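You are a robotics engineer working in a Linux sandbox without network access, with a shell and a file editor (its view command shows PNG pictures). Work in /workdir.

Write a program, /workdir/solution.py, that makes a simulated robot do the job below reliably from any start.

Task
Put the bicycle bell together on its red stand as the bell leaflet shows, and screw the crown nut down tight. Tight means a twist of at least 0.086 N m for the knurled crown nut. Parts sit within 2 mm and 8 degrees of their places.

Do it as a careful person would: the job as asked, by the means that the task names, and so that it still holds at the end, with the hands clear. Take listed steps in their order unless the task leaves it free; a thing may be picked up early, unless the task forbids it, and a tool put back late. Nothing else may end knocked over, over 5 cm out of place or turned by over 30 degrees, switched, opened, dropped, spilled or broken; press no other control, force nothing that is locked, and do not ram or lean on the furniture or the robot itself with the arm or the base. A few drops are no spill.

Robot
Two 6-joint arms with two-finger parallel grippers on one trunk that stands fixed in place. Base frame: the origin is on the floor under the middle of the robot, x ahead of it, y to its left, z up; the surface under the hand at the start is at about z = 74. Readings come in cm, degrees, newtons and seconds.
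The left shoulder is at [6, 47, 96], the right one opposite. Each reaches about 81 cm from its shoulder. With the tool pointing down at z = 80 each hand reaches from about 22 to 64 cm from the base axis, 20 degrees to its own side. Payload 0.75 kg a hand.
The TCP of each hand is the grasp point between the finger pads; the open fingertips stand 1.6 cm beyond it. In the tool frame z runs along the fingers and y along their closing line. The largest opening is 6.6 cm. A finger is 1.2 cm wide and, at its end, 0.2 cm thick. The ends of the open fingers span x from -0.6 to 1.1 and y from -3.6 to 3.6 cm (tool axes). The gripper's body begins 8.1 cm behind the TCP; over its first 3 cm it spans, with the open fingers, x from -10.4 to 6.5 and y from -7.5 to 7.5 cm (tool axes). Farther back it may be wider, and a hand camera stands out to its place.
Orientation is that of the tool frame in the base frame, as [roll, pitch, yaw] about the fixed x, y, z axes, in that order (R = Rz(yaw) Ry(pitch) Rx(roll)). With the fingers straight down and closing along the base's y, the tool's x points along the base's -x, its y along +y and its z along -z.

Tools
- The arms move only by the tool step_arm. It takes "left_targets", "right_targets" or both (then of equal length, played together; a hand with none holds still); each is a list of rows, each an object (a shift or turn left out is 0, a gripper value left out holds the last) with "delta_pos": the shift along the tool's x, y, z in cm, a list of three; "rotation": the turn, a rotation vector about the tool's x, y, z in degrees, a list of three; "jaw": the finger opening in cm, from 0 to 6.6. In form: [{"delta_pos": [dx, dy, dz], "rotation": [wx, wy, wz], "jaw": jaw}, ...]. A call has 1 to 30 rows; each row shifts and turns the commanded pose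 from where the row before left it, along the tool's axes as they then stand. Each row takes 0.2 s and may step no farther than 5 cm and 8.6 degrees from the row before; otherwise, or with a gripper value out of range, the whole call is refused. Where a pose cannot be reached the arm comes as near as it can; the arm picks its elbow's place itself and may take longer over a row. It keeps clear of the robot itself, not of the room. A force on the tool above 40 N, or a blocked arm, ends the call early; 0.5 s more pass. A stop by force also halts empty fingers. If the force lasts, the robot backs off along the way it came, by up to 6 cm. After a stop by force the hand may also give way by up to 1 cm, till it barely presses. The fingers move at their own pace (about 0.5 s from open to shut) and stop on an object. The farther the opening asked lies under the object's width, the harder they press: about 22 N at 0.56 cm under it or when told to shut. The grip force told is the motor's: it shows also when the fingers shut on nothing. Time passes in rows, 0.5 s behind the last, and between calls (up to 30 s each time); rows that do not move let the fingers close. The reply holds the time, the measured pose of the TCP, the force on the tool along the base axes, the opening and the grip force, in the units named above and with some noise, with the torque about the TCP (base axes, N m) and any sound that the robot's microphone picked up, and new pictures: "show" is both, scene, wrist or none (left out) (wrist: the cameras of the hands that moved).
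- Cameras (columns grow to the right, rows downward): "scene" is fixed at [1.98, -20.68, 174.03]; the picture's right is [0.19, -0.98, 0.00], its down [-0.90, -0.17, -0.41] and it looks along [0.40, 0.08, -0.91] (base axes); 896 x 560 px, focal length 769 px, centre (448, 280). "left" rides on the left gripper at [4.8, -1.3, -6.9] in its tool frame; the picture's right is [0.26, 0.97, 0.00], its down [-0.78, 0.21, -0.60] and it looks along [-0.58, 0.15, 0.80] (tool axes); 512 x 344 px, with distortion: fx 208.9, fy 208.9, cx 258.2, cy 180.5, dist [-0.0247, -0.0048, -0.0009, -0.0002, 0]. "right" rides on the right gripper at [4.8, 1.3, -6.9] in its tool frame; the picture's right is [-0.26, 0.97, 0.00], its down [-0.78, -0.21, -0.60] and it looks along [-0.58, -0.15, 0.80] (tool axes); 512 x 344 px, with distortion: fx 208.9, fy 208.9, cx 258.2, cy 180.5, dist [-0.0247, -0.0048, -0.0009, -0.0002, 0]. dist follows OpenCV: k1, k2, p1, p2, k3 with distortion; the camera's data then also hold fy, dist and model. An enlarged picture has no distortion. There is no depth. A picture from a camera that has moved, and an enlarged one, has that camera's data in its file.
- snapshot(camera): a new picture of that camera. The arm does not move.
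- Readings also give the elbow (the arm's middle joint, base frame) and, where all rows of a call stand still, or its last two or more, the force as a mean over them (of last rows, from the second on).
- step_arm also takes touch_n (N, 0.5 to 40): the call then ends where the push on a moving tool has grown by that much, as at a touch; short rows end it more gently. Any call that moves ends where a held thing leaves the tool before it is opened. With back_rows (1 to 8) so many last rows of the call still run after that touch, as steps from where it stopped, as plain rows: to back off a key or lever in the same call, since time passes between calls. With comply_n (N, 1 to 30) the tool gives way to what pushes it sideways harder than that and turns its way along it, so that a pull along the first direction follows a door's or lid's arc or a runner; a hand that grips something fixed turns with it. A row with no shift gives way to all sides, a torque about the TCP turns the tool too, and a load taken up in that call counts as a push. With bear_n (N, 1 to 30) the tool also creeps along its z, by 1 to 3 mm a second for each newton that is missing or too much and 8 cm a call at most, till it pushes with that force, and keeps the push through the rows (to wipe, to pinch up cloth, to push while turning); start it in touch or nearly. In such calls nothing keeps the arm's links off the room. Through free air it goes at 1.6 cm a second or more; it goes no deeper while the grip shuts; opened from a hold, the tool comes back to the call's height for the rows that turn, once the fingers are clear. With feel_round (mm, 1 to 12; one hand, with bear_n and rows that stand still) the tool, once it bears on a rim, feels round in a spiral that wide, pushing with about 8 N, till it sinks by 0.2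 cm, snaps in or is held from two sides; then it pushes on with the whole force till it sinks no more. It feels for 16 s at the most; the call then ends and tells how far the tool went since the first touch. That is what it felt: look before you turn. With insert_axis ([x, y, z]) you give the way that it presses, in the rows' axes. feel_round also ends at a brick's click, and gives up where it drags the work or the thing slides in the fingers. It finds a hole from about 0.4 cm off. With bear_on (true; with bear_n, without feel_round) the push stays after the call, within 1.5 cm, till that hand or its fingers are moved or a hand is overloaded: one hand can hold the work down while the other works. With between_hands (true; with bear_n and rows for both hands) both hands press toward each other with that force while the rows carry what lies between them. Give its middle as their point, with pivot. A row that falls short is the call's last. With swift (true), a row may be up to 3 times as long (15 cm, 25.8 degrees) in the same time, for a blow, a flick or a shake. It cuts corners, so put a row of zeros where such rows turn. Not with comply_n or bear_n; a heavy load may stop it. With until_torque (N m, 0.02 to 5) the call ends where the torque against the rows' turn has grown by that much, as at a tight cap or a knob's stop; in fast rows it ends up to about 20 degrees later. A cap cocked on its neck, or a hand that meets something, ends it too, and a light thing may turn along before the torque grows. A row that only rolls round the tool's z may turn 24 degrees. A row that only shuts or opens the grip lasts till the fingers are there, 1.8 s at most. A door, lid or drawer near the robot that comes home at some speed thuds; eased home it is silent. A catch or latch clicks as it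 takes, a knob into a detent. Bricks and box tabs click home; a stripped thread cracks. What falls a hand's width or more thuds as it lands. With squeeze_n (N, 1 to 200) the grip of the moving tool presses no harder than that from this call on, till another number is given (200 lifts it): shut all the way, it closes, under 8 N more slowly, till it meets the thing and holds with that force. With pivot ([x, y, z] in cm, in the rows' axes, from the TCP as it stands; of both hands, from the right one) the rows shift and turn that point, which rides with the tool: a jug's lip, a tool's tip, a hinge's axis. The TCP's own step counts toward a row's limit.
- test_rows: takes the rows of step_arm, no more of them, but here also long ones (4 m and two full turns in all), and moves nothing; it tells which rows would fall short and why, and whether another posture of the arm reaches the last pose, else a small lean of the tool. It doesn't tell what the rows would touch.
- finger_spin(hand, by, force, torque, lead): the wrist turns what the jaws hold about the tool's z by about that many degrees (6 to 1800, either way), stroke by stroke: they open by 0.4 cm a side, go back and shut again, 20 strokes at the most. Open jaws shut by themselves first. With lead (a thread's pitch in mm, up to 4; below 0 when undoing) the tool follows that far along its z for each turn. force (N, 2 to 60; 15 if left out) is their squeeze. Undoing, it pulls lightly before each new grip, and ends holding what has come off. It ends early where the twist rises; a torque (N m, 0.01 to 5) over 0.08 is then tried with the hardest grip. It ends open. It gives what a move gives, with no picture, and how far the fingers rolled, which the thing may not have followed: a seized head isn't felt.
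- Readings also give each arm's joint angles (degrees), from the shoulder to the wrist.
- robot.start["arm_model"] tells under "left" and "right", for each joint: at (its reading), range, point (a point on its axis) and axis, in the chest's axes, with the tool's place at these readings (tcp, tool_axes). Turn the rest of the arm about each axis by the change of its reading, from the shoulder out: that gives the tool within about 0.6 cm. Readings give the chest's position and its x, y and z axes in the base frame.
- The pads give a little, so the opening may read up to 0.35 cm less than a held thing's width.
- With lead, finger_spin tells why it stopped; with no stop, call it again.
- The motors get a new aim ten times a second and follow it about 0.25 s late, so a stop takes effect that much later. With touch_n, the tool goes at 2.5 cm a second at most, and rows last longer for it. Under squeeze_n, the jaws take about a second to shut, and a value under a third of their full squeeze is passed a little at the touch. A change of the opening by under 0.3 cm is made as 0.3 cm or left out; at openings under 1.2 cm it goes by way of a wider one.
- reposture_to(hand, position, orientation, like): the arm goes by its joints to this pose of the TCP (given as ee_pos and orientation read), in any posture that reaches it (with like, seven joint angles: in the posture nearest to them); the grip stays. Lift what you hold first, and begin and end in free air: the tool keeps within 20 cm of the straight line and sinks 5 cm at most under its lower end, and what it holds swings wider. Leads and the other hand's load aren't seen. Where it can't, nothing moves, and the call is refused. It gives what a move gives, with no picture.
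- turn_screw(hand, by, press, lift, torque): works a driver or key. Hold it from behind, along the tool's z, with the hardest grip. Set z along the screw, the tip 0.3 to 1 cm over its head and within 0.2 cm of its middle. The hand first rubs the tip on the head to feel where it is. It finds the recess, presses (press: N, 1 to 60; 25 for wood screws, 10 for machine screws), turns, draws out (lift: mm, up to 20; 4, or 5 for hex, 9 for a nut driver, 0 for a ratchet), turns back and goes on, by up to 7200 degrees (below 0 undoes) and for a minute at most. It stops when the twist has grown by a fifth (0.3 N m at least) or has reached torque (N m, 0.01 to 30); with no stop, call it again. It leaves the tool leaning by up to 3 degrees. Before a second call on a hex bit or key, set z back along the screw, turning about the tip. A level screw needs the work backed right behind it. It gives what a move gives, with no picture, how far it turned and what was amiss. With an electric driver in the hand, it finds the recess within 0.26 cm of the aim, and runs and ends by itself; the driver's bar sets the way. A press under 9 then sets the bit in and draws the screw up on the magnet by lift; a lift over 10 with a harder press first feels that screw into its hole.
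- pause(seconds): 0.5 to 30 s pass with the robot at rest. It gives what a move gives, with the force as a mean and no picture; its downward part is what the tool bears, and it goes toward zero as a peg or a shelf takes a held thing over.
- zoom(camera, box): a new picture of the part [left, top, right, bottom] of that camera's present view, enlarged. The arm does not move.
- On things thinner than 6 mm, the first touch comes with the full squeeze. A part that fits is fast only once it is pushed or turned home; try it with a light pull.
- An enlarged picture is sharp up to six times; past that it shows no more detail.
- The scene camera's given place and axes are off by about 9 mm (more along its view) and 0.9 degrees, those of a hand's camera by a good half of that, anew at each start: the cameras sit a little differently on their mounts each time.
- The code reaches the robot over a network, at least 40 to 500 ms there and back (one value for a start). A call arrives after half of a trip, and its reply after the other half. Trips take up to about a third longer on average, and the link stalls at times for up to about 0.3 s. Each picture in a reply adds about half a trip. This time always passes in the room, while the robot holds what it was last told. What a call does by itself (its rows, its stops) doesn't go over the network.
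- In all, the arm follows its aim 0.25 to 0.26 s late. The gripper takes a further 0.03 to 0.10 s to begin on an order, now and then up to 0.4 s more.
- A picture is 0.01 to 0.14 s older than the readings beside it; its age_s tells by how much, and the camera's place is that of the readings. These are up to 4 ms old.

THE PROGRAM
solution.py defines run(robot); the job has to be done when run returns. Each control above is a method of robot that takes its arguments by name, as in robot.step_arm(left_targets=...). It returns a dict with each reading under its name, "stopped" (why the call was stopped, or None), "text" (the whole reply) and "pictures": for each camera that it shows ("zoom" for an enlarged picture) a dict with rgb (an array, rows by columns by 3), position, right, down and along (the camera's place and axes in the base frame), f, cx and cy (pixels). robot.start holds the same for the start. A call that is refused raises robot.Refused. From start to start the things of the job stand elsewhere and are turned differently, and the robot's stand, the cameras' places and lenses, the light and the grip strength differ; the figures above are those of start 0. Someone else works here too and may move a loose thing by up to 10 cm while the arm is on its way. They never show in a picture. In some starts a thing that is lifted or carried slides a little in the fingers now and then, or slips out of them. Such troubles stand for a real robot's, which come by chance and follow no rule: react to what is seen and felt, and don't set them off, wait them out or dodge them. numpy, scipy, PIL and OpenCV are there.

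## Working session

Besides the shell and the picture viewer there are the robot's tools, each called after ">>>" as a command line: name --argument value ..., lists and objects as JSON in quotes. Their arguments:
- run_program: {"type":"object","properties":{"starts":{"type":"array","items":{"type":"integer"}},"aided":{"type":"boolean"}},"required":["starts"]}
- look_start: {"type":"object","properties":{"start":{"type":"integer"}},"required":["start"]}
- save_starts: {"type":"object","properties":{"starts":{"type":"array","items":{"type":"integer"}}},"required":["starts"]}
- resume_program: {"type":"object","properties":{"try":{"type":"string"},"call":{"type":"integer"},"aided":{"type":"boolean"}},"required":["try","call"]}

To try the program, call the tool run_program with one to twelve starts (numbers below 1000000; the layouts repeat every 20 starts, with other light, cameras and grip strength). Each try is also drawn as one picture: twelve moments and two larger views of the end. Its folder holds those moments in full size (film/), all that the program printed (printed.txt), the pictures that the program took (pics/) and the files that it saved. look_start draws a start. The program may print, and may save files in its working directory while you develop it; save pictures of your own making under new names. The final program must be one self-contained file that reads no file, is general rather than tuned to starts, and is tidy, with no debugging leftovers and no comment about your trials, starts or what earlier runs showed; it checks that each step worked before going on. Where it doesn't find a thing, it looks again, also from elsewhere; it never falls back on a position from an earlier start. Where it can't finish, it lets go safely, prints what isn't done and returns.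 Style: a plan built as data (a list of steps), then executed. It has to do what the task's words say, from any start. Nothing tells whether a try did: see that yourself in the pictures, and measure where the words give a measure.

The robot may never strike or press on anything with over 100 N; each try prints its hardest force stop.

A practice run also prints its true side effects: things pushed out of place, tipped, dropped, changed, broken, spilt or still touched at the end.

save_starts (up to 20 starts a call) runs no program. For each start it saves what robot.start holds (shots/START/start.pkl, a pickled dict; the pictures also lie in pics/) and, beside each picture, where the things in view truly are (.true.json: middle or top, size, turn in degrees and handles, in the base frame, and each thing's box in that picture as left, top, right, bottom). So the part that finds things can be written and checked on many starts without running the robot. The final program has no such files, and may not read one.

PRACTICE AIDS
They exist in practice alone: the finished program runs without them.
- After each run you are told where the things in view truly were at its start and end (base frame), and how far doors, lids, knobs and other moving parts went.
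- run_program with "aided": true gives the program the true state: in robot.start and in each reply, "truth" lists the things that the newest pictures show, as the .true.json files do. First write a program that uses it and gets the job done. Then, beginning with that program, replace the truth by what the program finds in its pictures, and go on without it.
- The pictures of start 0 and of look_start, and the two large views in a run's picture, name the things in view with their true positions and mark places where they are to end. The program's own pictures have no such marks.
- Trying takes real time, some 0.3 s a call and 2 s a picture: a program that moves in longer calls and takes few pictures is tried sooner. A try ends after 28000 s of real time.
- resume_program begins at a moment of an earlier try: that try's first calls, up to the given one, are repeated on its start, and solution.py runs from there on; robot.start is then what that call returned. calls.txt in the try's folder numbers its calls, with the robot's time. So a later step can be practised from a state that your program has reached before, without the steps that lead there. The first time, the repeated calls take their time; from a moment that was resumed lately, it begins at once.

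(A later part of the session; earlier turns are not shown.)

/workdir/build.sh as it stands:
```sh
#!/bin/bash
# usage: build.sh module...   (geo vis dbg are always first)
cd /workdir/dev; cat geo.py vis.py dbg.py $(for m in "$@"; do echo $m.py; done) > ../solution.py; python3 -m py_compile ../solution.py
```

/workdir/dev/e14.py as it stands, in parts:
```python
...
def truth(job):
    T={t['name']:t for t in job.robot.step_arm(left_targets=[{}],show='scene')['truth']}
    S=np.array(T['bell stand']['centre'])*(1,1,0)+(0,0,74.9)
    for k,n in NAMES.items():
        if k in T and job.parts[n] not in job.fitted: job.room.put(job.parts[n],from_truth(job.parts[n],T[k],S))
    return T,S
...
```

>>> run_program --starts '[1,3,11,13]' --aided true

```text
start 1: the program crashed; ended at 14 s after 7 calls; force stops 0; side effects: none; picture: runs/018_start1/film.png
truly, at the start (base frame, cm): thumb lever middle [33.0, -8.2, 75.6], turned 31.0 degrees; return spring middle [33.9, 8.1, 75.2], turned -58.0 degrees; white gear middle [35.5, 12.5, 75.9], turned -90.0 degrees; brass pinion middle [35.5, 20.0, 76.0], turned -90.0 degrees; green rotor middle [43.5, 13.5, 76.2], turned -90.0 degrees; striker ring middle [43.8, 21.0, 75.9], turned -90.0 degrees; striker ring middle [50.6, 21.0, 75.9], turned -90.0 degrees; chrome dome middle [44.9, -13.0, 76.0], turned 166.0 degrees; knurled crown nut middle [34.7, -16.4, 75.5], turned -27.0 degrees; bell stand middle [44.0, 1.0, 79.7], turned -90.0 degrees; bell board middle [43.0, 1.0, 75.1], turned -90.0 degrees; bell leaflet middle [70.0, -26.5, 87.3], turned -90.0 degrees; folded orange t-shirt middle [72.5, 29.2, 77.1], turned -89.0 degrees
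truly, at the end (base frame, cm): thumb lever middle [33.0, -8.2, 75.6], turned 31.0 degrees; return spring middle [33.9, 8.1, 75.2], turned -58.0 degrees; white gear middle [35.5, 12.5, 75.9], turned -90.0 degrees; brass pinion middle [35.5, 20.0, 76.0], turned -90.0 degrees; green rotor middle [43.5, 13.5, 76.2], turned -90.0 degrees; striker ring middle [43.8, 21.0, 75.9], turned -90.0 degrees; striker ring middle [50.6, 21.0, 75.9], turned -90.0 degrees; chrome dome middle [44.9, -13.0, 76.0], turned 166.0 degrees; knurled crown nut middle [34.7, -16.4, 75.5], turned -27.0 degrees; cage nut middle [54.0, -51.5, 76.1], turned -90.0 degrees; cage nut middle [54.0, -58.0, 76.1], turned -90.0 degrees; worn pulley middle [55.0, -65.5, 76.1], turned -90.0 degrees; dust shield middle [60.5, -51.5, 75.9], turned -90.0 degrees; dust shield middle [60.5, -58.0, 75.9], turned -90.0 degrees
Traceback (most recent call last):
  File "solution.py", line 1215, in run
    truth(job)
    ~~~~~^^^^^
  File "solution.py", line 1208, in truth
    S=np.array(T['bell stand']['centre'])*(1,1,0)+(0,0,74.9)
               ~^^^^^^^^^^^^^^
KeyError: 'bell stand'

start 3: the program crashed; ended at 13 s after 7 calls; force stops 0; side effects: none; picture: runs/018_start3/film.png
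truly, at the start (base frame, cm): thumb lever middle [48.8, 6.9, 75.6], turned 120.0 degrees; return spring middle [26.8, 6.9, 75.2], turned -1.0 degrees; white gear middle [30.5, 17.5, 75.9], turned -90.0 degrees; brass pinion middle [30.5, 25.0, 76.0], turned -90.0 degrees; green rotor middle [38.5, 18.5, 76.2], turned -90.0 degrees; striker ring middle [38.8, 26.0, 75.9], turned -90.0 degrees; striker ring middle [45.6, 26.0, 75.9], turned -90.0 degrees; chrome dome middle [38.6, -17.7, 76.0], turned -110.0 degrees; knurled crown nut middle [31.1, 0.7, 75.5], turned 13.0 degrees; bell stand middle [39.0, 6.0, 79.7], turned -90.0 degrees; bell board middle [38.0, 6.0, 75.1], turned -90.0 degrees; bell leaflet middle [65.0, -21.5, 87.3], turned -90.0 degrees; folded orange t-shirt middle [67.5, 34.2, 77.1], turned -89.0 degrees; folded orange t-shirt middle [68.0, 34.8, 75.0], turned -91.0 degrees; orange t-shirt middle [68.7, 11.5, 76.6], its own corners (two of the hem, then the upper outer ends) [[66.4, 17.0, 74.6], [71.1, 14.5, 74.2], [65.3, 10.6, 74.1], [83.3, 11.7, 74.7]], the middle of its top edge [72.5, 7.6, 74.2], 20% lying open
truly, at the end (base frame, cm): thumb lever middle [48.8, 6.9, 75.6], turned 120.0 degrees; return spring middle [26.8, 6.9, 75.2], turned -1.0 degrees; white gear middle [30.5, 17.5, 75.9], turned -90.0 degrees; brass pinion middle [30.5, 25.0, 76.0], turned -90.0 degrees; green rotor middle [38.5, 18.5, 76.2], turned -90.0 degrees; striker ring middle [38.8, 26.0, 75.9], turned -90.0 degrees; striker ring middle [45.6, 26.0, 75.9], turned -90.0 degrees; chrome dome middle [38.6, -17.7, 76.0], turned -110.0 degrees; knurled crown nut middle [31.1, 0.7, 75.5], turned 13.0 degrees; cage nut middle [49.0, -46.5, 76.1], turned -90.0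 degrees; cage nut middle [49.0, -53.0, 76.1], turned -90.0 degrees; worn pulley middle [50.0, -60.5, 76.1], turned -90.0 degrees; dust shield middle [55.5, -46.5, 75.9], turned -90.0 degrees; dust shield middle [55.5, -53.0, 75.9], turned -90.0 degrees; pulley middle [50.5, -69.0, 76.1], turned -90.0 degrees; dust shield middle [62.0, -46.5, 75.9], turned -90.0 degrees
Traceback (most recent call last):
  File "solution.py", line 1215, in run
    truth(job)
    ~~~~~^^^^^
  File "solution.py", line 1208, in truth
    S=np.array(T['bell stand']['centre'])*(1,1,0)+(0,0,74.9)
               ~^^^^^^^^^^^^^^
KeyError: 'bell stand'

start 11: the program crashed; ended at 15 s after 7 calls; force stops 0; side effects: none; picture: runs/018_start11/film.png
truly, at the start (base frame, cm): thumb lever middle [52.1, 10.3, 75.6], turned -127.0 degrees; return spring middle [44.3, -29.9, 75.2], turned 75.0 degrees; white gear middle [35.5, 7.5, 75.9], turned -90.0 degrees; brass pinion middle [35.5, 15.0, 76.0], turned -90.0 degrees; green rotor middle [43.5, 8.5, 76.2], turned -90.0 degrees; striker ring middle [43.8, 16.0, 75.9], turned -90.0 degrees; striker ring middle [50.6, 16.0, 75.9], turned -90.0 degrees; chrome dome middle [51.2, -16.2, 76.0], turned 28.0 degrees; knurled crown nut middle [31.8, -2.5, 75.5], turned 26.0 degrees; bell stand middle [44.0, -4.0, 79.7], turned -90.0 degrees; bell board middle [43.0, -4.0, 75.1], turned -90.0 degrees
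truly, at the end (base frame, cm): thumb lever middle [52.1, 10.3, 75.6], turned -127.0 degrees; return spring middle [44.3, -29.9, 75.2], turned 75.0 degrees; white gear middle [35.5, 7.5, 75.9], turned -90.0 degrees; brass pinion middle [35.5, 15.0, 76.0], turned -90.0 degrees; green rotor middle [43.5, 8.5, 76.2], turned -90.0 degrees; striker ring middle [43.8, 16.0, 75.9], turned -90.0 degrees; striker ring middle [50.6, 16.0, 75.9], turned -90.0 degrees; chrome dome middle [51.2, -16.2, 76.0], turned 28.0 degrees; knurled crown nut middle [31.8, -2.5, 75.5], turned 26.0 degrees; cage nut middle [54.0, -56.5, 76.1], turned -90.0 degrees; cage nut middle [54.0, -63.0, 76.1], turned -90.0 degrees; dust shield middle [60.5, -56.5, 75.9], turned -90.0 degrees; worn pulley middle [55.0, -70.5, 76.1], turned -90.0 degrees; dust shield middle [60.5, -63.0, 75.9], turned -90.0 degrees
Traceback (most recent call last):
  File "solution.py", line 1215, in run
    truth(job)
    ~~~~~^^^^^
  File "solution.py", line 1208, in truth
    S=np.array(T['bell stand']['centre'])*(1,1,0)+(0,0,74.9)
               ~^^^^^^^^^^^^^^
KeyError: 'bell stand'

start 13: the program crashed; ended at 15 s after 7 calls; force stops 0; side effects: none; picture: runs/018_start13/film.png
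truly, at the start (base frame, cm): thumb lever middle [33.0, -22.4, 75.6], turned -177.0 degrees; return spring middle [28.9, -0.2, 75.2], turned -128.0 degrees; white gear middle [30.5, 12.5, 75.9], turned -90.0 degrees; brass pinion middle [30.5, 20.0, 76.0], turned -90.0 degrees; green rotor middle [38.5, 13.5, 76.2], turned -90.0 degrees; striker ring middle [38.8, 21.0, 75.9], turned -90.0 degrees; striker ring middle [45.6, 21.0, 75.9], turned -90.0 degrees; chrome dome middle [45.6, -19.0, 76.0], turned -109.0 degrees; knurled crown nut middle [48.8, -5.0, 75.5], turned 161.0 degrees; bell stand middle [39.0, 1.0, 79.7], turned -90.0 degrees; bell board middle [38.0, 1.0, 75.1], turned -90.0 degrees; bell leaflet middle [65.0, -26.5, 87.3], turned -90.0 degrees
truly, at the end (base frame, cm): thumb lever middle [33.0, -22.4, 75.6], turned -177.0 degrees; return spring middle [28.9, -0.2, 75.2], turned -128.0 degrees; white gear middle [30.5, 12.5, 75.9], turned -90.0 degrees; brass pinion middle [30.5, 20.0, 76.0], turned -90.0 degrees; green rotor middle [38.5, 13.5, 76.2], turned -90.0 degrees; striker ring middle [38.8, 21.0, 75.9], turned -90.0 degrees; striker ring middle [45.6, 21.0, 75.9], turned -90.0 degrees; chrome dome middle [45.6, -19.0, 76.0], turned -109.0 degrees; knurled crown nut middle [48.8, -5.0, 75.5], turned 161.0 degrees; cage nut middle [49.0, -51.5, 76.1], turned -90.0 degrees; cage nut middle [49.0, -58.0, 76.1], turned -90.0 degrees; dust shield middle [55.5, -51.5, 75.9], turned -90.0 degrees; worn pulley middle [50.0, -65.5, 76.1], turned -90.0 degrees; dust shield middle [55.5, -58.0, 75.9], turned -90.0 degrees; dust shield middle [62.0, -51.5, 75.9], turned -90.0 degrees; pulley middle [50.5, -74.0, 76.1], turned -90.0 degrees
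Traceback (most recent call last):
  File "solution.py", line 1215, in run
    truth(job)
    ~~~~~^^^^^
  File "solution.py", line 1208, in truth
    S=np.array(T['bell stand']['centre'])*(1,1,0)+(0,0,74.9)
               ~^^^^^^^^^^^^^^
KeyError: 'bell stand'
```

```bash
cd /workdir && sed -i "s/T={t\['name'\]:t for t in job.robot.step_arm(left_targets=\[{}\],show='scene')\['truth'\]}/T={t['name']:t for t in job.robot.start['truth']+job.robot.step_arm(left_targets=[{}],show='scene')['truth']}/" dev/e14.py && ./build.sh arm kit room cal job e14 && grep -n "T={t" solution.py
```

```text
1207:    T={t['name']:t for t in job.robot.start['truth']+job.robot.step_arm(left_targets=[{}],show='scene')['truth']}
```

>>> run_program --starts '[1,3,11,13]' --aided true

```text
start 1: the program ran to its end; ended at 916 s after 556 calls; force stops 0; side effects: bl crown is still touched; picture: runs/019_start1/film.png
truly, at the start (base frame, cm): thumb lever middle [33.0, -8.2, 75.6], turned 31.0 degrees; return spring middle [33.9, 8.1, 75.2], turned -58.0 degrees; white gear middle [35.5, 12.5, 75.9], turned -90.0 degrees; brass pinion middle [35.5, 20.0, 76.0], turned -90.0 degrees; green rotor middle [43.5, 13.5, 76.2], turned -90.0 degrees; striker ring middle [43.8, 21.0, 75.9], turned -90.0 degrees; striker ring middle [50.6, 21.0, 75.9], turned -90.0 degrees; chrome dome middle [44.9, -13.0, 76.0], turned 166.0 degrees; knurled crown nut middle [34.7, -16.4, 75.5], turned -27.0 degrees; bell stand middle [44.0, 1.0, 79.7], turned -90.0 degrees; bell board middle [43.0, 1.0, 75.1], turned -90.0 degrees; bell leaflet middle [70.0, -26.5, 87.3], turned -90.0 degrees; folded orange t-shirt middle [72.5, 29.2, 77.1], turned -89.0 degrees
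truly, at the end (base frame, cm): thumb lever middle [41.5, -0.3, 81.8], turned -93.0 degrees; return spring middle [43.6, -2.7, 80.5], turned -132.0 degrees; white gear middle [43.9, 2.5, 81.5], turned 24.0 degrees; brass pinion middle [44.0, 1.0, 81.7], turned 90.0 degrees; green rotor middle [44.0, 1.0, 82.5], turned -90.0 degrees; striker ring middle [44.0, 2.5, 82.5], turned -68.0 degrees; striker ring middle [44.0, -0.5, 82.5], turned -66.0 degrees; chrome dome middle [44.0, 1.0, 82.7], turned 91.0 degrees; knurled crown nut middle [44.0, 1.0, 84.9], turned 162.0 degrees; bell stand middle [44.0, 1.0, 79.7], turned -90.0 degrees; bell board middle [43.0, 1.0, 75.1], turned -90.0 degrees; orange t-shirt middle [73.7, 6.5, 76.6], its own corners (two of the hem, then the upper outer ends) [[71.4, 12.0, 74.6], [76.1, 9.5, 74.2], [70.3, 5.6, 74.1], [88.3, 6.7, 74.7]], the middle of its top edge [77.5, 2.6, 74.2], 20% lying open; bell leaflet middle [70.0, -26.5, 87.3], turned -90.0 degrees; folded orange t-shirt middle [72.5, 29.2, 77.1], turned -89.0 degrees; folded orange t-shirt middle [73.0, 29.8, 75.0], turned -91.0 degrees

start 3: the program crashed; ended at 270 s after 153 calls; force stops 0; side effects: bl spring is still touched; picture: runs/019_start3/film.png
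truly, at the start (base frame, cm): thumb lever middle [48.8, 6.9, 75.6], turned 120.0 degrees; return spring middle [26.8, 6.9, 75.2], turned -1.0 degrees; white gear middle [30.5, 17.5, 75.9], turned -90.0 degrees; brass pinion middle [30.5, 25.0, 76.0], turned -90.0 degrees; green rotor middle [38.5, 18.5, 76.2], turned -90.0 degrees; striker ring middle [38.8, 26.0, 75.9], turned -90.0 degrees; striker ring middle [45.6, 26.0, 75.9], turned -90.0 degrees; chrome dome middle [38.6, -17.7, 76.0], turned -110.0 degrees; knurled crown nut middle [31.1, 0.7, 75.5], turned 13.0 degrees; bell stand middle [39.0, 6.0, 79.7], turned -90.0 degrees; bell board middle [38.0, 6.0, 75.1], turned -90.0 degrees; bell leaflet middle [65.0, -21.5, 87.3], turned -90.0 degrees; folded orange t-shirt middle [67.5, 34.2, 77.1], turned -89.0 degrees; folded orange t-shirt middle [68.0, 34.8, 75.0], turned -91.0 degrees; orange t-shirt middle [68.7, 11.5, 76.6], its own corners (two of the hem, then the upper outer ends) [[66.4, 17.0, 74.6], [71.1, 14.5, 74.2], [65.3, 10.6, 74.1], [83.3, 11.7, 74.7]], the middle of its top edge [72.5, 7.6, 74.2], 20% lying open
truly, at the end (base frame, cm): thumb lever middle [36.5, 4.7, 81.8], turned -90.0 degrees; return spring middle [26.8, 6.9, 77.1], turned -1.0 degrees; brass pinion middle [30.5, 25.0, 76.0], turned -90.0 degrees; green rotor middle [38.5, 18.5, 76.2], turned -90.0 degrees; striker ring middle [38.8, 26.0, 75.9], turned -90.0 degrees; striker ring middle [45.6, 26.0, 75.9], turned -90.0 degrees; chrome dome middle [38.6, -17.7, 76.0], turned -110.0 degrees; knurled crown nut middle [31.1, 0.7, 75.5], turned 13.0 degrees; bell board middle [38.0, 6.0, 75.1], turned -90.0 degrees; bell stand middle [39.0, 6.0, 79.7], turned -90.0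 degrees; cage nut middle [49.0, -46.5, 76.1], turned -90.0 degrees; cage nut middle [49.0, -53.0, 76.1], turned -90.0 degrees; worn pulley middle [50.0, -60.5, 76.1], turned -90.0 degrees; dust shield middle [55.5, -46.5, 75.9], turned -90.0 degrees; dust shield middle [55.5, -53.0, 75.9], turned -90.0 degrees; pulley middle [50.5, -69.0, 76.1], turned -90.0 degrees
Traceback (most recent call last):
  File "solution.py", line 1226, in run
    job.pick(arm,part,grip); job.insert(arm,step)
                             ~~~~~~~~~~^^^^^^^^^^
  File "solution.py", line 1140, in insert
    above = np.array(step.tips) - apply(target, part.mouth)[2]
                                  ~~~~~^^^^^^^^^^^^^^^^^^^^
  File "solution.py", line 55, in apply
    shift = a[..., :3, 3] if a.ndim == 2 or points.ndim == 1 else a[..., None, :3, 3]
                             ^^^^^^
AttributeError: 'NoneType' object has no attribute 'ndim'

start 11: the program crashed; ended at 378 s after 195 calls; force stops 0; side effects: bl spring is still touched; picture: runs/019_start11/film.png
truly, at the start (base frame, cm): thumb lever middle [52.1, 10.3, 75.6], turned -127.0 degrees; return spring middle [44.3, -29.9, 75.2], turned 75.0 degrees; white gear middle [35.5, 7.5, 75.9], turned -90.0 degrees; brass pinion middle [35.5, 15.0, 76.0], turned -90.0 degrees; green rotor middle [43.5, 8.5, 76.2], turned -90.0 degrees; striker ring middle [43.8, 16.0, 75.9], turned -90.0 degrees; striker ring middle [50.6, 16.0, 75.9], turned -90.0 degrees; chrome dome middle [51.2, -16.2, 76.0], turned 28.0 degrees; knurled crown nut middle [31.8, -2.5, 75.5], turned 26.0 degrees; bell stand middle [44.0, -4.0, 79.7], turned -90.0 degrees; bell board middle [43.0, -4.0, 75.1], turned -90.0 degrees
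truly, at the end (base frame, cm): thumb lever middle [41.0, -5.8, 79.9], turned -33.0 degrees; return spring middle [44.2, -30.0, 77.1], turned 74.0 degrees; white gear middle [35.5, 7.5, 75.9], turned -90.0 degrees; brass pinion middle [35.5, 15.0, 76.0], turned -90.0 degrees; green rotor middle [43.5, 8.5, 76.2], turned -90.0 degrees; striker ring middle [43.8, 16.0, 75.9], turned -90.0 degrees; striker ring middle [50.6, 16.0, 75.9], turned -90.0 degrees; chrome dome middle [51.2, -16.2, 76.0], turned 28.0 degrees; knurled crown nut middle [31.8, -2.5, 75.5], turned 26.0 degrees; bell leaflet middle [71.8, -31.4, 87.3], turned -90.0 degrees; bell stand middle [44.0, -4.0, 79.7], turned -90.0 degrees; bell board middle [43.0, -4.0, 75.1], turned -90.0 degrees; cage nut middle [54.0, -56.5, 76.1], turned -90.0 degrees; dust shield middle [60.5, -56.5, 75.9], turned -90.0 degrees; cage nut middle [54.0, -63.0, 76.1], turned -90.0 degrees; dust shield middle [67.0, -56.5, 75.9], turned -90.0 degrees
Traceback (most recent call last):
  File "solution.py", line 1226, in run
    job.pick(arm,part,grip); job.insert(arm,step)
                             ~~~~~~~~~~^^^^^^^^^^
  File "solution.py", line 1140, in insert
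    above = np.array(step.tips) - apply(target, part.mouth)[2]
                                  ~~~~~^^^^^^^^^^^^^^^^^^^^
  File "solution.py", line 55, in apply
    shift = a[..., :3, 3] if a.ndim == 2 or points.ndim == 1 else a[..., None, :3, 3]
                             ^^^^^^
AttributeError: 'NoneType' object has no attribute 'ndim'

start 13: the program crashed; ended at 322 s after 157 calls; force stops 0; side effects: bl board is still touched; picture: runs/019_start13/film.png
truly, at the start (base frame, cm): thumb lever middle [33.0, -22.4, 75.6], turned -177.0 degrees; return spring middle [28.9, -0.2, 75.2], turned -128.0 degrees; white gear middle [30.5, 12.5, 75.9], turned -90.0 degrees; brass pinion middle [30.5, 20.0, 76.0], turned -90.0 degrees; green rotor middle [38.5, 13.5, 76.2], turned -90.0 degrees; striker ring middle [38.8, 21.0, 75.9], turned -90.0 degrees; striker ring middle [45.6, 21.0, 75.9], turned -90.0 degrees; chrome dome middle [45.6, -19.0, 76.0], turned -109.0 degrees; knurled crown nut middle [48.8, -5.0, 75.5], turned 161.0 degrees; bell stand middle [39.0, 1.0, 79.7], turned -90.0 degrees; bell board middle [38.0, 1.0, 75.1], turned -90.0 degrees; bell leaflet middle [65.0, -26.5, 87.3], turned -90.0 degrees
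truly, at the end (base frame, cm): thumb lever middle [36.5, -0.3, 81.8], turned -89.0 degrees; return spring middle [28.9, -0.2, 75.2], turned -128.0 degrees; white gear middle [30.5, 12.5, 75.9], turned -90.0 degrees; brass pinion middle [30.5, 20.0, 76.0], turned -90.0 degrees; green rotor middle [38.5, 13.5, 76.2], turned -90.0 degrees; striker ring middle [38.8, 21.0, 75.9], turned -90.0 degrees; striker ring middle [45.6, 21.0, 75.9], turned -90.0 degrees; chrome dome middle [45.6, -19.0, 76.0], turned -109.0 degrees; knurled crown nut middle [48.8, -5.0, 75.5], turned 161.0 degrees; bell board middle [38.0, 1.0, 75.1], turned -90.0 degrees; bell stand middle [39.0, 1.0, 79.7], turned -90.0 degrees; cage nut middle [49.0, -51.5, 76.1], turned -90.0 degrees; cage nut middle [49.0, -58.0, 76.1], turned -90.0 degrees; dust shield middle [55.5, -51.5, 75.9], turned -90.0 degrees; worn pulley middle [50.0, -65.5, 76.1], turned -90.0 degrees; dust shield middle [55.5, -58.0, 75.9], turned -90.0 degrees
Traceback (most recent call last):
  File "solution.py", line 1226, in run
    job.pick(arm,part,grip); job.insert(arm,step)
    ~~~~~~~~^^^^^^^^^^^^^^^
  File "solution.py", line 1116, in pick
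    arm.settle(seen @ hand, 0.07, 0.05)
    ~~~~~~~~~~^^^^^^^^^^^^^^^^^^^^^^^^^
  File "solution.py", line 717, in settle
    self.creep(error, point)
    ~~~~~~~~~~^^^^^^^^^^^^^^
  File "solution.py", line 692, in creep
    self.take_aim(aim)
    ~~~~~~~~~~~~~^^^^^
  File "solution.py", line 638, in take_aim
    self.read(self.robot.reposture_to(hand=self.hand, position=tool[:3, 3].tolist(), orientation=angles.tolist(),
              ~~~~~~~~~~~~~~~~~~~~~~~^^^^^^^^^^^^^^^^^^^^^^^^^^^^^^^^^^^^^^^^^^^^^^^^^^^^^^^^^^^^^^^^^^^^^^^^^^^^
Refused: it found no way there; nothing moved
```

```bash
cd /workdir && grep -v learn runs/019_start1/log.txt | cut -c1-150
```

```text
[19 1] stand? [-1.258  0.831  0.   ] 0.477
[70 4] [-0.283 -0.43   0.239  0.778 -0.63  -3.637  0.108 -0.501 -0.743  0.311  0.073 -0.186 -0.106 -0.964 -0.317 -0.028  0.029 -0.071]
[80 4] fingers [-0.157  0.545  0.837 -0.123 -0.524  0.495] [0.952 0.901 0.91  0.943]
[92 4] stand? [-0.546  1.992  0.   ] 0.524
[140 6] [-0.306  0.235 -0.02   1.231 -0.28   2.835  0.369 -0.128 -0.324 -0.18  -0.095  0.247 -0.082 -1.083  0.096 -0.142 -0.196 -0.077]
[150 6] fingers [-0.374  0.142  0.276  0.042 -0.196 -0.14 ] [0.952 0.846 0.85  0.937]
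[150 6] ===== lever [7.002 3.252]
[158 7] look lever 0.453 [-0.138 -0.004  0.092  0.014 -0.001 -0.053]
[162 7] look lever 0.512 [ 0.007 -0.017  0.012  0.02  -0.027 -0.001]
[163 7]    settled 1 slides left 3 aims 0 s 1 [-0.057  0.027 -0.015 -0.173 -0.029  0.207]
[166 7] gripped lever 1.440 1.490 8.900 [ 0.116 -0.032 -0.218 -0.035  0.041  0.067]
[166 7] held lever 0.457 [ 0.051  0.008 -0.016  0.768 -0.32   1.254] jaw 1.440 8.900
[170 7] held lever 0.536 [ 0.014  0.02  -0.049 -0.128  0.491  0.022] jaw 1.440 9.100
[170 7] insert lever 2.867
[189 8] drift 0.621 721.600 [-0.018 -0.004  0.028 -0.096 -0.017  0.012]
[189 8] held lever 0.483 [ 0.009  0.016 -0.015 -0.011  0.6   -0.026] jaw 1.440 9.300
[189 8] q [ 55.825  53.301  44.815  -6.854  83.421 -81.586] oblique 23.485 release 0.080
[194 8]    settled 3 slides left 3 aims 1 s 4 [-0.034  0.01  -0.023 -0.081  0.284  0.013]
[194 8] drift 0.636 676.400 [-0.023  0.001  0.02  -0.101 -0.022  0.013]
[222 8]    settled 15 slides left 0 aims 4 s 27 [-0.003 -0.009 -0.049 -0.091  0.276 -0.079]
[222 8] held lever 0.485 [ 0.007  0.005 -0.017  0.242 -0.205  0.19 ] jaw 1.440 9.400
[223 8]    settled 1 slides left 1 aims 0 s 1 [ 0.002 -0.049  0.041  0.039  0.09  -0.075]
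[223 8] held lever 0.545 [ 0.006  0.005 -0.019  0.415 -0.295  0.09 ] jaw 1.440 9.200
[233 8] drift 0.604 746.200 [-0.019  0.019  0.052  0.105 -0.037 -0.142]
[233 8] look lever 0.531 [-0.033  0.005 -0.007  3.083 -2.631 -0.477]
[233 8] INSPECT lever 0.531 [ 0.006  0.041  0.046  3.089 -2.625 -0.474]
[233 9] ===== spring [ 9.108 20.   ]
[249 9] look spring 0.423 [ 0.032  0.017 -0.032 -0.088  0.028 -0.53 ]
[253 9] look spring 0.337 [-0.014 -0.011 -0.045  0.031 -0.046 -0.278]
[258 9]    settled 3 slides left 3 aims 1 s 4 [-0.013  0.03  -0.008  0.097  0.025  0.141]
[263 9] gripped spring 0.460 2.700 10.800 [-0.01  -0.009  0.07   0.057 -0.122 -0.121]
[263 9] held spring 0.475 [-0.107  0.02  -0.058  0.539 -1.406 -2.43 ] jaw 0.460 10.800
[267 9] held spring 0.555 [ 0.001  0.002  0.    -0.011  0.008  0.003] jaw 0.460 10.400
[267 9] insert spring 4.262
[284 10] drift 0.487 234.200 [-0.007 -0.025 -0.02   0.053  0.003 -0.008]
[284 10] held spring 0.136 [ 0.521 -0.233  0.087 -4.294 -4.947  1.508] jaw 0.460 11.400
[284 10] q [ -47.774   53.998   45.2    -11.281   72.002 -128.922] oblique 15.405 release 0.300
[293 10]    settled 6 slides left 2 aims 2 s 8 [-0.006  0.001 -0.084  0.021 -0.04  -0.039]
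[293 11] drift 0.525 258.400 [-0.    -0.007 -0.023  0.057  0.005  0.009]
[329 11]    settled 20 slides left 0 aims 6 s 36 [-0.049  0.029 -0.041  0.027 -0.054  0.003]
[329 11] held spring 0.159 [  0.47   -0.149   0.361   0.716 -10.604   0.081] jaw 0.460 11.200
[333 11]    settled 2 slides left 2 aims 1 s 3 [-0.039  0.023 -0.028  0.041 -0.109 -0.017]
[333 11] held spring 0.147 [ 0.465 -0.101  0.342 -0.083  0.584 -0.414] jaw 0.460 11.100
[347 11] drift 0.585 506.800 [ 0.009 -0.03  -0.022  0.021 -0.097 -0.097]
[347 11] look spring 0.080 [ 0.031 -0.069 -0.069 -0.143 -0.081  5.869]
[347 11] INSPECT spring 0.080 [ 0.031 -0.069 -0.069 -0.133 -0.079  5.869]
[347 12] ===== gear [1.311 1.789]
[355 12] look gear 0.711 [ 0.072  0.012 -0.111 -0.021 -0.083 -0.317]
[359 12] look gear 0.702 [ 0.014  0.001 -0.007 -0.035 -0.019  0.023]
[380 12]    settled 12 slides left 2 aims 2 s 21 [-0.047  0.004 -0.001  0.138  0.02   0.104]
[383 12] gripped gear 1.630 1.870 9.700 [ 0.014 -0.007  0.036 -0.077  0.084  0.057]
[383 12] held gear 0.692 [ 0.079  0.     0.017 -0.065 -0.112 -0.398] jaw 1.630 9.700
[387 12] held gear 0.677 [-0.004 -0.001  0.009  0.04  -0.174 -0.027] jaw 1.630 9.200
[387 12] insert gear 1.426
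[398 13] drift 0.593 551.800 [-0.032  0.003 -0.02  -0.063 -0.008 -0.367]
[398 13] held gear 0.743 [-0.001  0.004 -0.004 -0.258 -0.189 -0.096] jaw 1.620 9.400
[398 13] q [ -45.823   40.61    70.938  -11.504   53.039 -143.325] oblique 11.502 release 0.080
[420 13]    settled 12 slides left 3 aims 3 s 21 [ 0.023 -0.008 -0.047  0.157 -0.114  0.438]
[420 13] drift 0.599 567.400 [-0.024  0.015 -0.023 -0.011  0.041 -0.347]
[453 13]    settled 18 slides left 0 aims 5 s 33 [-0.016  0.037 -0.036  0.252 -0.094  0.475]
[453 13] held gear 0.739 [-0.003  0.012  0.008 -0.138 -0.055 -0.452] jaw 1.620 9.100
[454 13]    settled 1 slides left 1 aims 0 s 1 [-0.032 -0.025 -0.015  0.148  0.201 -0.026]
[454 13] held gear 0.742 [-0.005  0.016  0.012  0.069 -0.089 -0.41 ] jaw 1.620 8.800
[463 13] drift 0.511 394.000 [-0.049  0.047 -0.068 -0.114 -0.054 -0.131]
[463 13] look gear 0.666 [ 0.001 -0.027  0.006 -5.472  3.43  -0.848]
[463 13] INSPECT gear 0.666 [-0.023 -0.065  0.008 -5.481  3.419 -0.836]
[463 14] ===== pinion [ 2.061 20.   ]
[477 14] look pinion 0.517 [ 0.097  0.029 -0.124 -0.111 -0.088 -0.424]
[481 14] look pinion 0.586 [-0.013 -0.006 -0.033 -0.079 -0.045  0.085]
[482 14]    settled 1 slides left 3 aims 0 s 1 [ 0.001  0.037 -0.023 -0.11  -0.004 -0.099]
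[486 14] gripped pinion 1.100 1.320 10.200 [ 0.149 -0.017 -0.     0.043  0.242 -0.247]
[486 14] held pinion 0.568 [ 0.073  0.005  0.004 -0.007  0.101 -0.164] jaw 1.100 10.200
[489 14] held pinion 0.591 [ 0.013 -0.008 -0.02  -0.107 -0.019  0.111] jaw 1.100 9.900
[489 14] insert pinion 1.727
[503 15] drift 0.557 327.200 [-0.007 -0.036 -0.001 -0.081 -0.023 -0.152]
[503 15] held pinion 0.698 [-0.003 -0.001 -0.006  0.011 -0.119 -0.11 ] jaw 1.100 10.100
[503 15] q [ -45.233   44.897   58.276  -14.991   64.8   -127.584] oblique 11.966 release 0.080
[504 15]    settled 1 slides left 3 aims 0 s 1 [-0.026 -0.013 -0.025  0.086  0.205  0.116]
[504 15] drift 0.583 379.400 [ 0.005 -0.038  0.034 -0.084  0.044 -0.166]
[506 15]    settled 1 slides left 1 aims 0 s 1 [ 0.011  0.002  0.045 -0.041  0.072  0.227]
[510 15]    settled 3 slides left 3 aims 1 s 4 [-0.016 -0.003  0.032 -0.028  0.071 -0.054]
[510 15] drift 0.575 342.400 [-0.008 -0.028 -0.008 -0.086  0.051 -0.129]
[546 15]    settled 20 slides left 0 aims 6 s 36 [-0.004  0.013 -0.056 -0.092 -0.187 -0.011]
[546 15] held pinion 0.661 [-0.002  0.     0.003  0.036 -0.011 -0.018] jaw 1.100 10.400
[547 15]    settled 1 slides left 1 aims 0 s 1 [ 0.034  0.036 -0.038  0.147 -0.017  0.05 ]
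[547 15] held pinion 0.606 [-0.054  0.008 -0.028 -0.563 -3.444 -0.356] jaw 1.100 9.600
[557 15] drift 0.583 472.200 [ 0.055  0.015  0.004 -0.037 -0.225 -0.168]
[557 15] look pinion 0.521 [ 0.027  0.004  0.07   5.463  1.295 -0.592]
[557 15] INSPECT pinion 0.521 [ 0.02   0.034  0.071  5.457  1.312 -0.612]
[557 15] ===== rotor [ 0.929 20.   ]
[564 16] look rotor 0.569 [ 0.06  -0.034 -0.046  0.026 -0.018 -0.29 ]
[568 16] look rotor 0.581 [-0.004 -0.013 -0.003  0.011 -0.02   0.072]
[580 16]    settled 7 slides left 3 aims 2 s 11 [-0.037 -0.052 -0.008  0.009  0.055  0.116]
[584 16] gripped rotor 1.300 1.350 8.700 [ 0.021  0.004  0.017 -0.067  0.136  0.101]
[584 16] held rotor 0.576 [ 0.008 -0.052 -0.002 -0.312 -0.228 -0.314] jaw 1.300 8.700
[587 16] held rotor 0.641 [ 0.015 -0.005 -0.013 -0.013  1.323 -0.161] jaw 1.300 8.700
[587 16] insert rotor 0.738
[593 16] drift 0.528 366.000 [-0.032 -0.004  0.005  0.085  0.028 -0.309]
[593 16] held rotor 0.613 [ 0.002 -0.006 -0.013  0.108 -0.168  0.105] jaw 1.300 9.300
[593 16] q [ -47.379   42.078   63.091   -8.805   59.898 -148.601] oblique 12.530 release 0.080
[594 16]    settled 1 slides left 3 aims 0 s 1 [-0.007 -0.023 -0.025 -0.092  0.104 -0.105]
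[594 16] drift 0.605 389.400 [-0.013 -0.038  0.028  0.016  0.023 -0.315]
[599 16]    settled 3 slides left 1 aims 1 s 4 [ 0.022  0.008  0.044 -0.021  0.019 -0.075]
[600 16]    settled 1 slides left 3 aims 0 s 0 [-0.018 -0.019  0.036 -0.074 -0.052 -0.007]
[600 16] drift 0.586 402.600 [-0.008 -0.027  0.025  0.     0.045 -0.314]
[626 17]    settled 13 slides left 0 aims 2 s 26 [-0.023 -0.02  -0.059 -0.13  -0.363 -0.084]
[626 17] held rotor 0.615 [ 0.002 -0.002 -0.006 -0.006 -0.206  0.134] jaw 1.300 8.500
[627 17]    settled 1 slides left 1 aims 0 s 1 [-0.02  -0.035 -0.049  0.289  0.105 -0.198]
[627 17] held rotor 0.523 [-0.001 -0.003 -0.002 -0.114 -0.583  0.174] jaw 1.300 9.000
[636 17] drift 0.597 416.800 [-0.035 -0.024 -0.039 -0.195 -0.101 -0.394]
[636 17] look rotor 0.701 [-0.023 -0.021  0.042  3.559  1.165  0.116]
[636 17] INSPECT rotor 0.701 [-0.033  0.009  0.043  3.551  1.189  0.113]
[636 17] ===== first ring [ 2.072 20.   ]
[643 17] look first ring 0.556 [ 0.079 -0.012  0.029  0.16   0.045 -0.057]
[647 17] look first ring 0.574 [-0.012 -0.039 -0.044  0.011 -0.012 -0.002]
[649 18]    settled 2 slides left 3 aims 1 s 2 [-0.069 -0.005 -0.024  0.06   0.266 -0.055]
[653 18] gripped first ring 1.150 1.290 11.600 [-0.058 -0.052  0.005  0.094 -0.269  0.136]
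[653 18] held first ring 0.524 [-0.11  -0.059  0.009  0.171 -0.422 -0.037] jaw 1.150 11.600
[656 18] held first ring 0.574 [-0.003 -0.002  0.008  0.67  -0.04   0.102] jaw 1.150 11.400
[656 18] insert first ring 1.419
[663 18] drift 0.593 470.400 [-0.037 -0.001 -0.02  -0.055 -0.007 -0.28 ]
[663 18] held first ring 0.677 [-0.001  0.    -0.002 -0.191  0.119 -0.129] jaw 1.150 11.200
[663 18] q [ -43.831   43.957   64.224  -16.62    61.42  -124.426] oblique 12.402 release 0.080
[664 18]    settled 1 slides left 3 aims 0 s 1 [ 0.022  0.014  0.025  0.13  -0.002  0.153]
[664 18] drift 0.632 530.400 [-0.008  0.01   0.011 -0.083 -0.026 -0.3  ]
[688 18]    settled 12 slides left 0 aims 2 s 24 [-0.021 -0.001 -0.054 -0.029  0.064  0.118]
[688 18] held first ring 0.645 [-0.    -0.     0.005  0.352 -0.281  0.129] jaw 1.150 11.100
[689 18]    settled 1 slides left 1 aims 0 s 1 [ 0.018 -0.01   0.017 -0.145 -0.048  0.165]
[689 18] held first ring 0.564 [-0.    -0.001  0.005  0.412 -0.227  0.044] jaw 1.150 11.400
[698 19] drift 0.535 298.400 [-0.052 -0.052 -0.022 -0.037 -0.116 -0.097]
[698 19] look first ring 0.586 [ 0.     0.047  0.008 -1.54   0.828 -0.972]
[698 19] INSPECT first ring 0.586 [-0.003  0.041  0.008 -1.543  0.826 -0.968]
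[698 19] ===== second ring [ 2.186 20.   ]
[703 19] look second ring 0.563 [ 0.036 -0.056  0.064  0.072  0.145 -0.011]
[708 19] look second ring 0.624 [ 0.011 -0.029 -0.037  0.022 -0.039 -0.043]
[709 19]    settled 1 slides left 3 aims 0 s 1 [-0.018  0.043  0.008 -0.078  0.295  0.244]
[713 19] gripped second ring 1.150 1.290 9.400 [ 0.239 -0.038 -0.108  0.091 -0.214  0.354]
[713 19] held second ring 0.429 [ 0.211 -0.032  0.069  0.606 -6.088  0.469] jaw 1.150 9.400
[717 19] held second ring 0.650 [ 0.038 -0.006 -0.037  0.082  4.793 -0.013] jaw 1.150 9.100
[717 19] insert second ring 1.727
[723 19] drift 0.526 156.200 [-0.038 -0.036  0.012  0.003  0.003 -0.027]
[723 19] held second ring 0.671 [ 0.011 -0.006 -0.023 -0.202  1.213  0.122] jaw 1.150 9.300
[723 19] q [ -44.362   45.013   63.899  -23.292   55.983 -121.03 ] oblique 10.588 release 0.080
[725 19]    settled 2 slides left 3 aims 1 s 2 [-0.032  0.013 -0.049  0.132  0.26   0.152]
[725 20] drift 0.555 134.800 [-0.034 -0.048  0.013 -0.011 -0.005 -0.018]
[759 20]    settled 17 slides left 0 aims 3 s 33 [-0.017 -0.008 -0.028  0.104  0.044  0.249]
[759 20] held second ring 0.623 [-0.    -0.004 -0.001  0.465 -0.308  0.249] jaw 1.150 9.100
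[760 20]    settled 1 slides left 1 aims 0 s 1 [ 0.003 -0.034  0.046  0.016 -0.045  0.247]
[760 20] held second ring 0.651 [ 0.002  0.001 -0.006 -0.311 -0.306 -0.104] jaw 1.150 9.700
[770 20] drift 0.539 515.200 [ 0.006 -0.003 -0.015  0.016 -0.009 -0.157]
[770 20] look second ring 0.600 [-0.033  0.052  0.073 -0.122 -0.684  0.464]
[770 20] INSPECT second ring 0.600 [-0.031  0.052  0.073 -0.12  -0.684  0.464]
[770 20] ===== dome [20.     1.487]
[784 21] look dome 0.432 [ 0.033 -0.027 -0.134  0.278  0.209 -0.208]
[788 21] look dome 0.477 [ 0.006 -0.011  0.062  0.017  0.081  0.021]
[789 21]    settled 1 slides left 3 aims 0 s 1 [-0.015  0.04   0.007 -0.125 -0.049  0.014]
[793 21] gripped dome 5.500 5.780 7.600 [ 0.072 -0.123 -0.012 -0.054  0.291 -0.159]
[793 21] held dome 0.428 [ 0.084 -0.021 -0.021 -0.282 -0.011  0.265] jaw 5.500 7.600
[797 21] held dome 0.450 [ 0.027 -0.027 -0.056  0.69   0.317  0.278] jaw 5.490 8.200
[797 21] insert dome 0.745
[806 22] drift 0.745 92.600 [ 0.01  -0.012  0.042 -0.015  0.021 -0.08 ]
[806 22] held dome 0.649 [-0.007  0.004 -0.058  0.206 -1.569  0.075] jaw 5.490 7.700
[806 22] q [ 49.273  47.693  57.18    8.012  58.803 146.725] oblique 10.682 release 0.080
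[808 22]    settled 1 slides left 3 aims 0 s 1 [-0.004  0.039  0.028 -0.119  0.111 -0.203]
[808 22] drift 0.750 119.000 [ 0.008 -0.028  0.004 -0.034  0.077 -0.178]
[835 22]    settled 14 slides left 0 aims 3 s 27 [-0.02  -0.021 -0.045 -0.259  0.072 -0.157]
[835 22] held dome 0.518 [ 0.005  0.002 -0.01  -0.113  0.172  0.008] jaw 5.490 7.900
[836 22]    settled 1 slides left 1 aims 0 s 1 [ 0.038 -0.033  0.08  -0.055  0.145 -0.173]
[836 22] held dome 0.452 [-0.011  0.005 -0.054 -1.81   5.144 -0.612] jaw 5.500 7.500
[845 23] drift 0.395 199.000 [ 0.022 -0.019 -0.012  0.041 -0.129  0.051]
[845 23] look dome 0.555 [-0.002 -0.009  0.019  0.619  1.533 -0.207]
[845 23] INSPECT dome 0.555 [-0.031  0.003  0.019  0.62   1.532 -0.21 ]
[845 23] ===== nut [11.498  0.936]
[858 24] look nut 0.653 [-0.009  0.002  0.065 -0.015  0.004 -0.015]
[862 24] look nut 0.680 [ 0.008  0.004  0.026 -0.026 -0.02   0.023]
[868 24]    settled 4 slides left 3 aims 1 s 6 [ 0.046 -0.025  0.022 -0.095 -0.257 -0.114]
[872 24] gripped nut 1.550 1.600 8.000 [ 0.002  0.017  0.05  -0.001  0.131 -0.021]
[872 24] held nut 0.699 [ 0.028  0.054 -0.008  0.127  0.023  0.074] jaw 1.550 8.000
[876 24] held nut 0.703 [-0.002 -0.001  0.003 -0.234 -0.122 -0.138] jaw 1.550 8.100
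[876 24] insert nut 0.746
[889 25] drift 0.847 73.000 [-0.013 -0.006  0.009 -0.027 -0.012 -0.094]
[889 25] held nut 0.718 [-0.012 -0.003  0.026  0.03   0.263  0.031] jaw 1.550 7.900
[889 25] q [ 49.449  44.683  58.794   7.384  59.714 150.818] oblique 12.283 release 0.080
[893 25]    settled 3 slides left 3 aims 1 s 4 [ 0.011 -0.021  0.017  0.065 -0.212  0.157]
[893 25] drift 0.758 109.000 [-0.014  0.004 -0.005 -0.066  0.06  -0.154]
[915 25]    settled 11 slides left 0 aims 2 s 22 [-0.007  0.025 -0.028  0.041 -0.202  0.151]
[915 25] held nut 0.663 [ 0.006  0.004  0.053  0.007 -0.035 -0.003] jaw 1.550 8.300
```

```bash
cd /workdir && for s in 3 11 13; do echo == $s; grep -v learn runs/019_start$s/log.txt | cut -c1-150 | tail -n +5; done
```

```text
== 3
[143 4] [ 0.499 -0.008 -0.497 -2.263 -0.442  2.231 -0.116 -0.011 -0.672 -0.146  0.368  0.165  4.722 -5.836  0.141  0.033  0.531  0.124]
[153 4] fingers [ 0.052  0.011  0.56  -0.131 -0.665 -0.498] [0.947 0.907 0.914 0.939]
[153 4] ===== lever [ 0.921 20.   ]
[166 4] look lever 0.708 [-0.039 -0.116  0.02  -0.112 -0.064 -0.409]
[170 4] look lever 0.702 [ 0.02  -0.026  0.003 -0.028 -0.017 -0.011]
[175 4]    settled 5 slides left 1 aims 2 s 5 [ 0.001 -0.038 -0.019 -0.105  0.019  0.066]
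[179 4] gripped lever 0.910 0.980 17.300 [-0.093  0.079  0.036 -0.131 -0.309 -0.206]
[179 5] held lever 0.663 [-0.065  0.001  0.006 -1.034 -0.806  1.31 ] jaw 0.910 17.300
[183 5] held lever 0.675 [-0.005 -0.003  0.009 -0.168  0.168 -0.166] jaw 0.910 17.200
[183 5] insert lever 0.674
[200 5] drift 0.732 669.600 [ 0.002 -0.036  0.059  0.039 -0.078 -0.016]
[200 5] held lever 0.620 [-0.005  0.006 -0.009  0.107  0.055 -0.409] jaw 0.910 16.800
[200 5] q [-64.06   46.738  59.505  17.344  79.874  66.477] oblique 10.247 release 0.080
[202 5]    settled 1 slides left 3 aims 0 s 1 [-0.005  0.01   0.061 -0.022  0.049  0.297]
[202 5] drift 0.710 652.800 [ 0.023 -0.058  0.106 -0.033 -0.014  0.018]
[227 6]    settled 13 slides left 0 aims 4 s 24 [ 0.021 -0.04  -0.048 -0.397 -0.005  0.291]
[227 6] held lever 0.640 [ 0.004  0.001 -0.001  0.122 -0.196 -0.012] jaw 0.910 17.200
[231 6]    settled 3 slides left 1 aims 1 s 4 [ 0.027 -0.045  0.012  0.091 -0.074 -0.006]
[231 6] held lever 0.659 [ 0.012  0.01  -0.01   0.638  1.095  0.045] jaw 0.910 17.100
[241 6] drift 0.617 654.400 [ 0.015 -0.017  0.067  0.101  0.019  0.075]
[241 6] look lever 0.611 [-0.025  0.008 -0.033  2.816 -3.504 -0.226]
[241 6] INSPECT lever 0.611 [ 0.021  0.042  0.023  2.812 -3.508 -0.219]
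[241 7] ===== spring [ 7.55 20.  ]
[248 7] look spring 0.369 [-0.039 -0.067 -0.023 -0.017 -0.078 -0.384]
[252 7] look spring 0.305 [ 0.017  0.038  0.007 -0.022 -0.054 -0.993]
[261 7]    settled 5 slides left 3 aims 1 s 9 [-0.029  0.06  -0.019  0.06  -0.031  0.076]
[265 7] gripped spring 2.640 2.700 7.900 [-0.01   0.028 -0.003 -0.    -0.049 -0.068]
[265 7] held spring 0.336 [ 0.036  0.02  -0.075  6.281 -9.244  2.947] jaw 2.640 7.900
[270 7] held spring 0.450 [-0.001  0.014 -0.047 -2.134  6.71  -1.884] jaw 2.640 8.300
[270 7] insert spring 40
== 11
[150 4] [ 0.591  0.182 -0.258 -3.138 -1.496  0.368 -0.345  0.243  0.448 -0.022 -0.272 -0.024 -0.798  4.334 -0.076 -0.088 -0.132  0.147]
[161 4] fingers [ 0.346 -0.234 -0.357 -0.066 -0.028 -0.306] [0.978 0.838 0.849 0.948]
[161 4] ===== lever [ 2.426 20.   ]
[174 5] look lever 0.665 [ 0.079  0.002 -0.015  0.125 -0.038  0.243]
[178 5] look lever 0.669 [-0.007  0.006 -0.026  0.003  0.03  -0.017]
[180 5]    settled 1 slides left 3 aims 0 s 1 [-0.044  0.005  0.043  0.052  0.124  0.049]
[184 5] gripped lever 1.450 1.490 9.300 [-0.166  0.079 -0.087 -0.155 -0.089 -0.211]
[184 5] held lever 0.621 [-0.099 -0.037 -0.038 -0.592  0.207  1.529] jaw 1.450 9.300
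[188 5] held lever 0.672 [-0.01  -0.006 -0.008 -0.201 -0.493  0.066] jaw 1.450 9.600
[188 5] insert lever 0.796
[212 6] drift 0.771 568.200 [ 0.007  0.031 -0.016  0.025 -0.109  0.137]
[212 6] held lever 0.513 [ 0.027  0.03   0.108 -3.571  1.425 -1.673] jaw 1.420 8.700
[212 6] q [-59.284  43.357  70.179  10.124  35.964 158.512] oblique 1.848 release 0.080
[230 6]    settled 8 slides left 3 aims 1 s 17 [ 0.032  0.02  -0.071  0.221 -0.203 -0.132]
[230 6] drift 0.760 687.200 [-0.004  0.009  0.031 -0.014 -0.127  0.112]
[326 6]    settled 49 slides left 0 aims 16 s 96 [0.018 0.077 0.043 0.186 0.473 0.534]
[326 6] held lever 0.519 [-0.002 -0.093  0.012  3.215  0.551 -0.623] jaw 1.480 10.500
[328 6]    settled 2 slides left 0 aims 0 s 2 [ 0.007  0.137 -0.055  0.261  0.079  0.326]
[328 6] held lever 0.617 [ 0.008 -0.102  0.123 17.572  9.502  3.982] jaw 1.540 12.700
[340 7] drift 0.605 938.000 [-0.01   0.057  0.016  0.068  0.102  0.034]
[340 7] look lever 0.111 [ 0.069 -0.019 -0.012 -0.664 -1.298  0.467]
[340 7] INSPECT lever 0.111 [ 0.081 -0.025 -0.012 -0.666 -1.297  0.467]
[340 7] ===== spring [20.     3.893]
[357 7] look spring 0.496 [-0.06  -0.003 -0.02  -0.029 -0.291 -0.234]
[362 7] look spring 0.409 [ 0.046 -0.04   0.012  0.049 -0.01  -0.257]
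[369 7]    settled 4 slides left 3 aims 1 s 7 [ 0.008 -0.003  0.032 -0.042  0.249 -0.188]
[373 7] gripped spring 0.460 0.520 10.600 [-0.084 -0.022  0.043  0.003 -0.192  0.156]
[373 7] held spring 0.511 [-0.007  0.008 -0.023  3.165  2.387  0.156] jaw 0.460 10.600
[377 7] held spring 0.605 [-0.007  0.001  0.006  2.301  1.229  0.975] jaw 0.460 10.500
[377 7] insert spring 40
== 13
[160 4] [ 0.139  0.02   0.196 -1.449 -2.329 -1.424  0.099 -0.06  -0.237  0.15   0.214 -0.096  4.142 -0.683 -0.017 -0.206 -0.176  0.035]
[172 4] fingers [-0.147  0.083  0.159 -0.344 -0.453 -0.016] [0.948 0.835 0.84  0.94 ]
[172 4] ===== lever [20.     1.787]
[179 4] look lever 0.712 [-0.007 -0.064  0.016  0.102 -0.314 -0.489]
[184 4] look lever 0.654 [-0.001  0.022  0.002  0.043 -0.068  0.145]
[189 4]    settled 3 slides left 3 aims 1 s 5 [-0.047  0.001 -0.001 -0.161  0.269  0.249]
[193 4] gripped lever 0.920 0.980 15.000 [ 0.016 -0.107 -0.04   0.28  -0.004  0.085]
[193 4] held lever 0.644 [ 0.03  -0.037 -0.017  0.499  0.664  2.921] jaw 0.920 15.000
[198 4] held lever 0.659 [ 0.008 -0.    -0.01   0.382 -0.262  0.118] jaw 0.920 14.700
[198 4] insert lever 0.728
[211 5] drift 0.714 855.000 [-0.007  0.015  0.086  0.15  -0.055 -0.062]
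[211 5] held lever 0.672 [ 0.005 -0.007 -0.028 -0.15  -0.446 -0.145] jaw 0.920 15.000
[211 5] q [  58.594   29.563   92.513   -9.591   37.228 -158.193] oblique 6.243 release 0.080
[213 5]    settled 1 slides left 3 aims 0 s 2 [-0.014 -0.001 -0.031 -0.039  0.243 -0.174]
[213 5] drift 0.687 852.200 [-0.01   0.021  0.103  0.141 -0.064 -0.044]
[258 5]    settled 20 slides left 0 aims 4 s 45 [-0.016 -0.033 -0.055  0.389  0.003 -0.152]
[258 5] held lever 0.672 [ 0.013  0.005 -0.027  0.376 -0.302 -0.085] jaw 0.920 15.500
[260 5]    settled 1 slides left 1 aims 0 s 1 [ 0.013 -0.027  0.007  0.055 -0.075  0.102]
[260 5] held lever 0.689 [ 0.01   0.003 -0.022  0.202 -0.301 -0.201] jaw 0.920 15.700
[272 6] drift 0.588 922.000 [-0.01  -0.046  0.036 -0.037 -0.03  -0.119]
[272 6] look lever 0.540 [-0.035  0.002 -0.033  3.015 -3.197  1.056]
[272 6] INSPECT lever 0.540 [-0.007  0.047  0.023  3.022 -3.191  1.053]
[272 7] ===== spring [ 7.846 12.089]
[296 7] look spring 0.525 [-0.043 -0.061 -0.001  0.078 -0.046  0.1  ]
[301 7] look spring 0.437 [ 0.003  0.037 -0.04   0.045 -0.059 -0.45 ]
```

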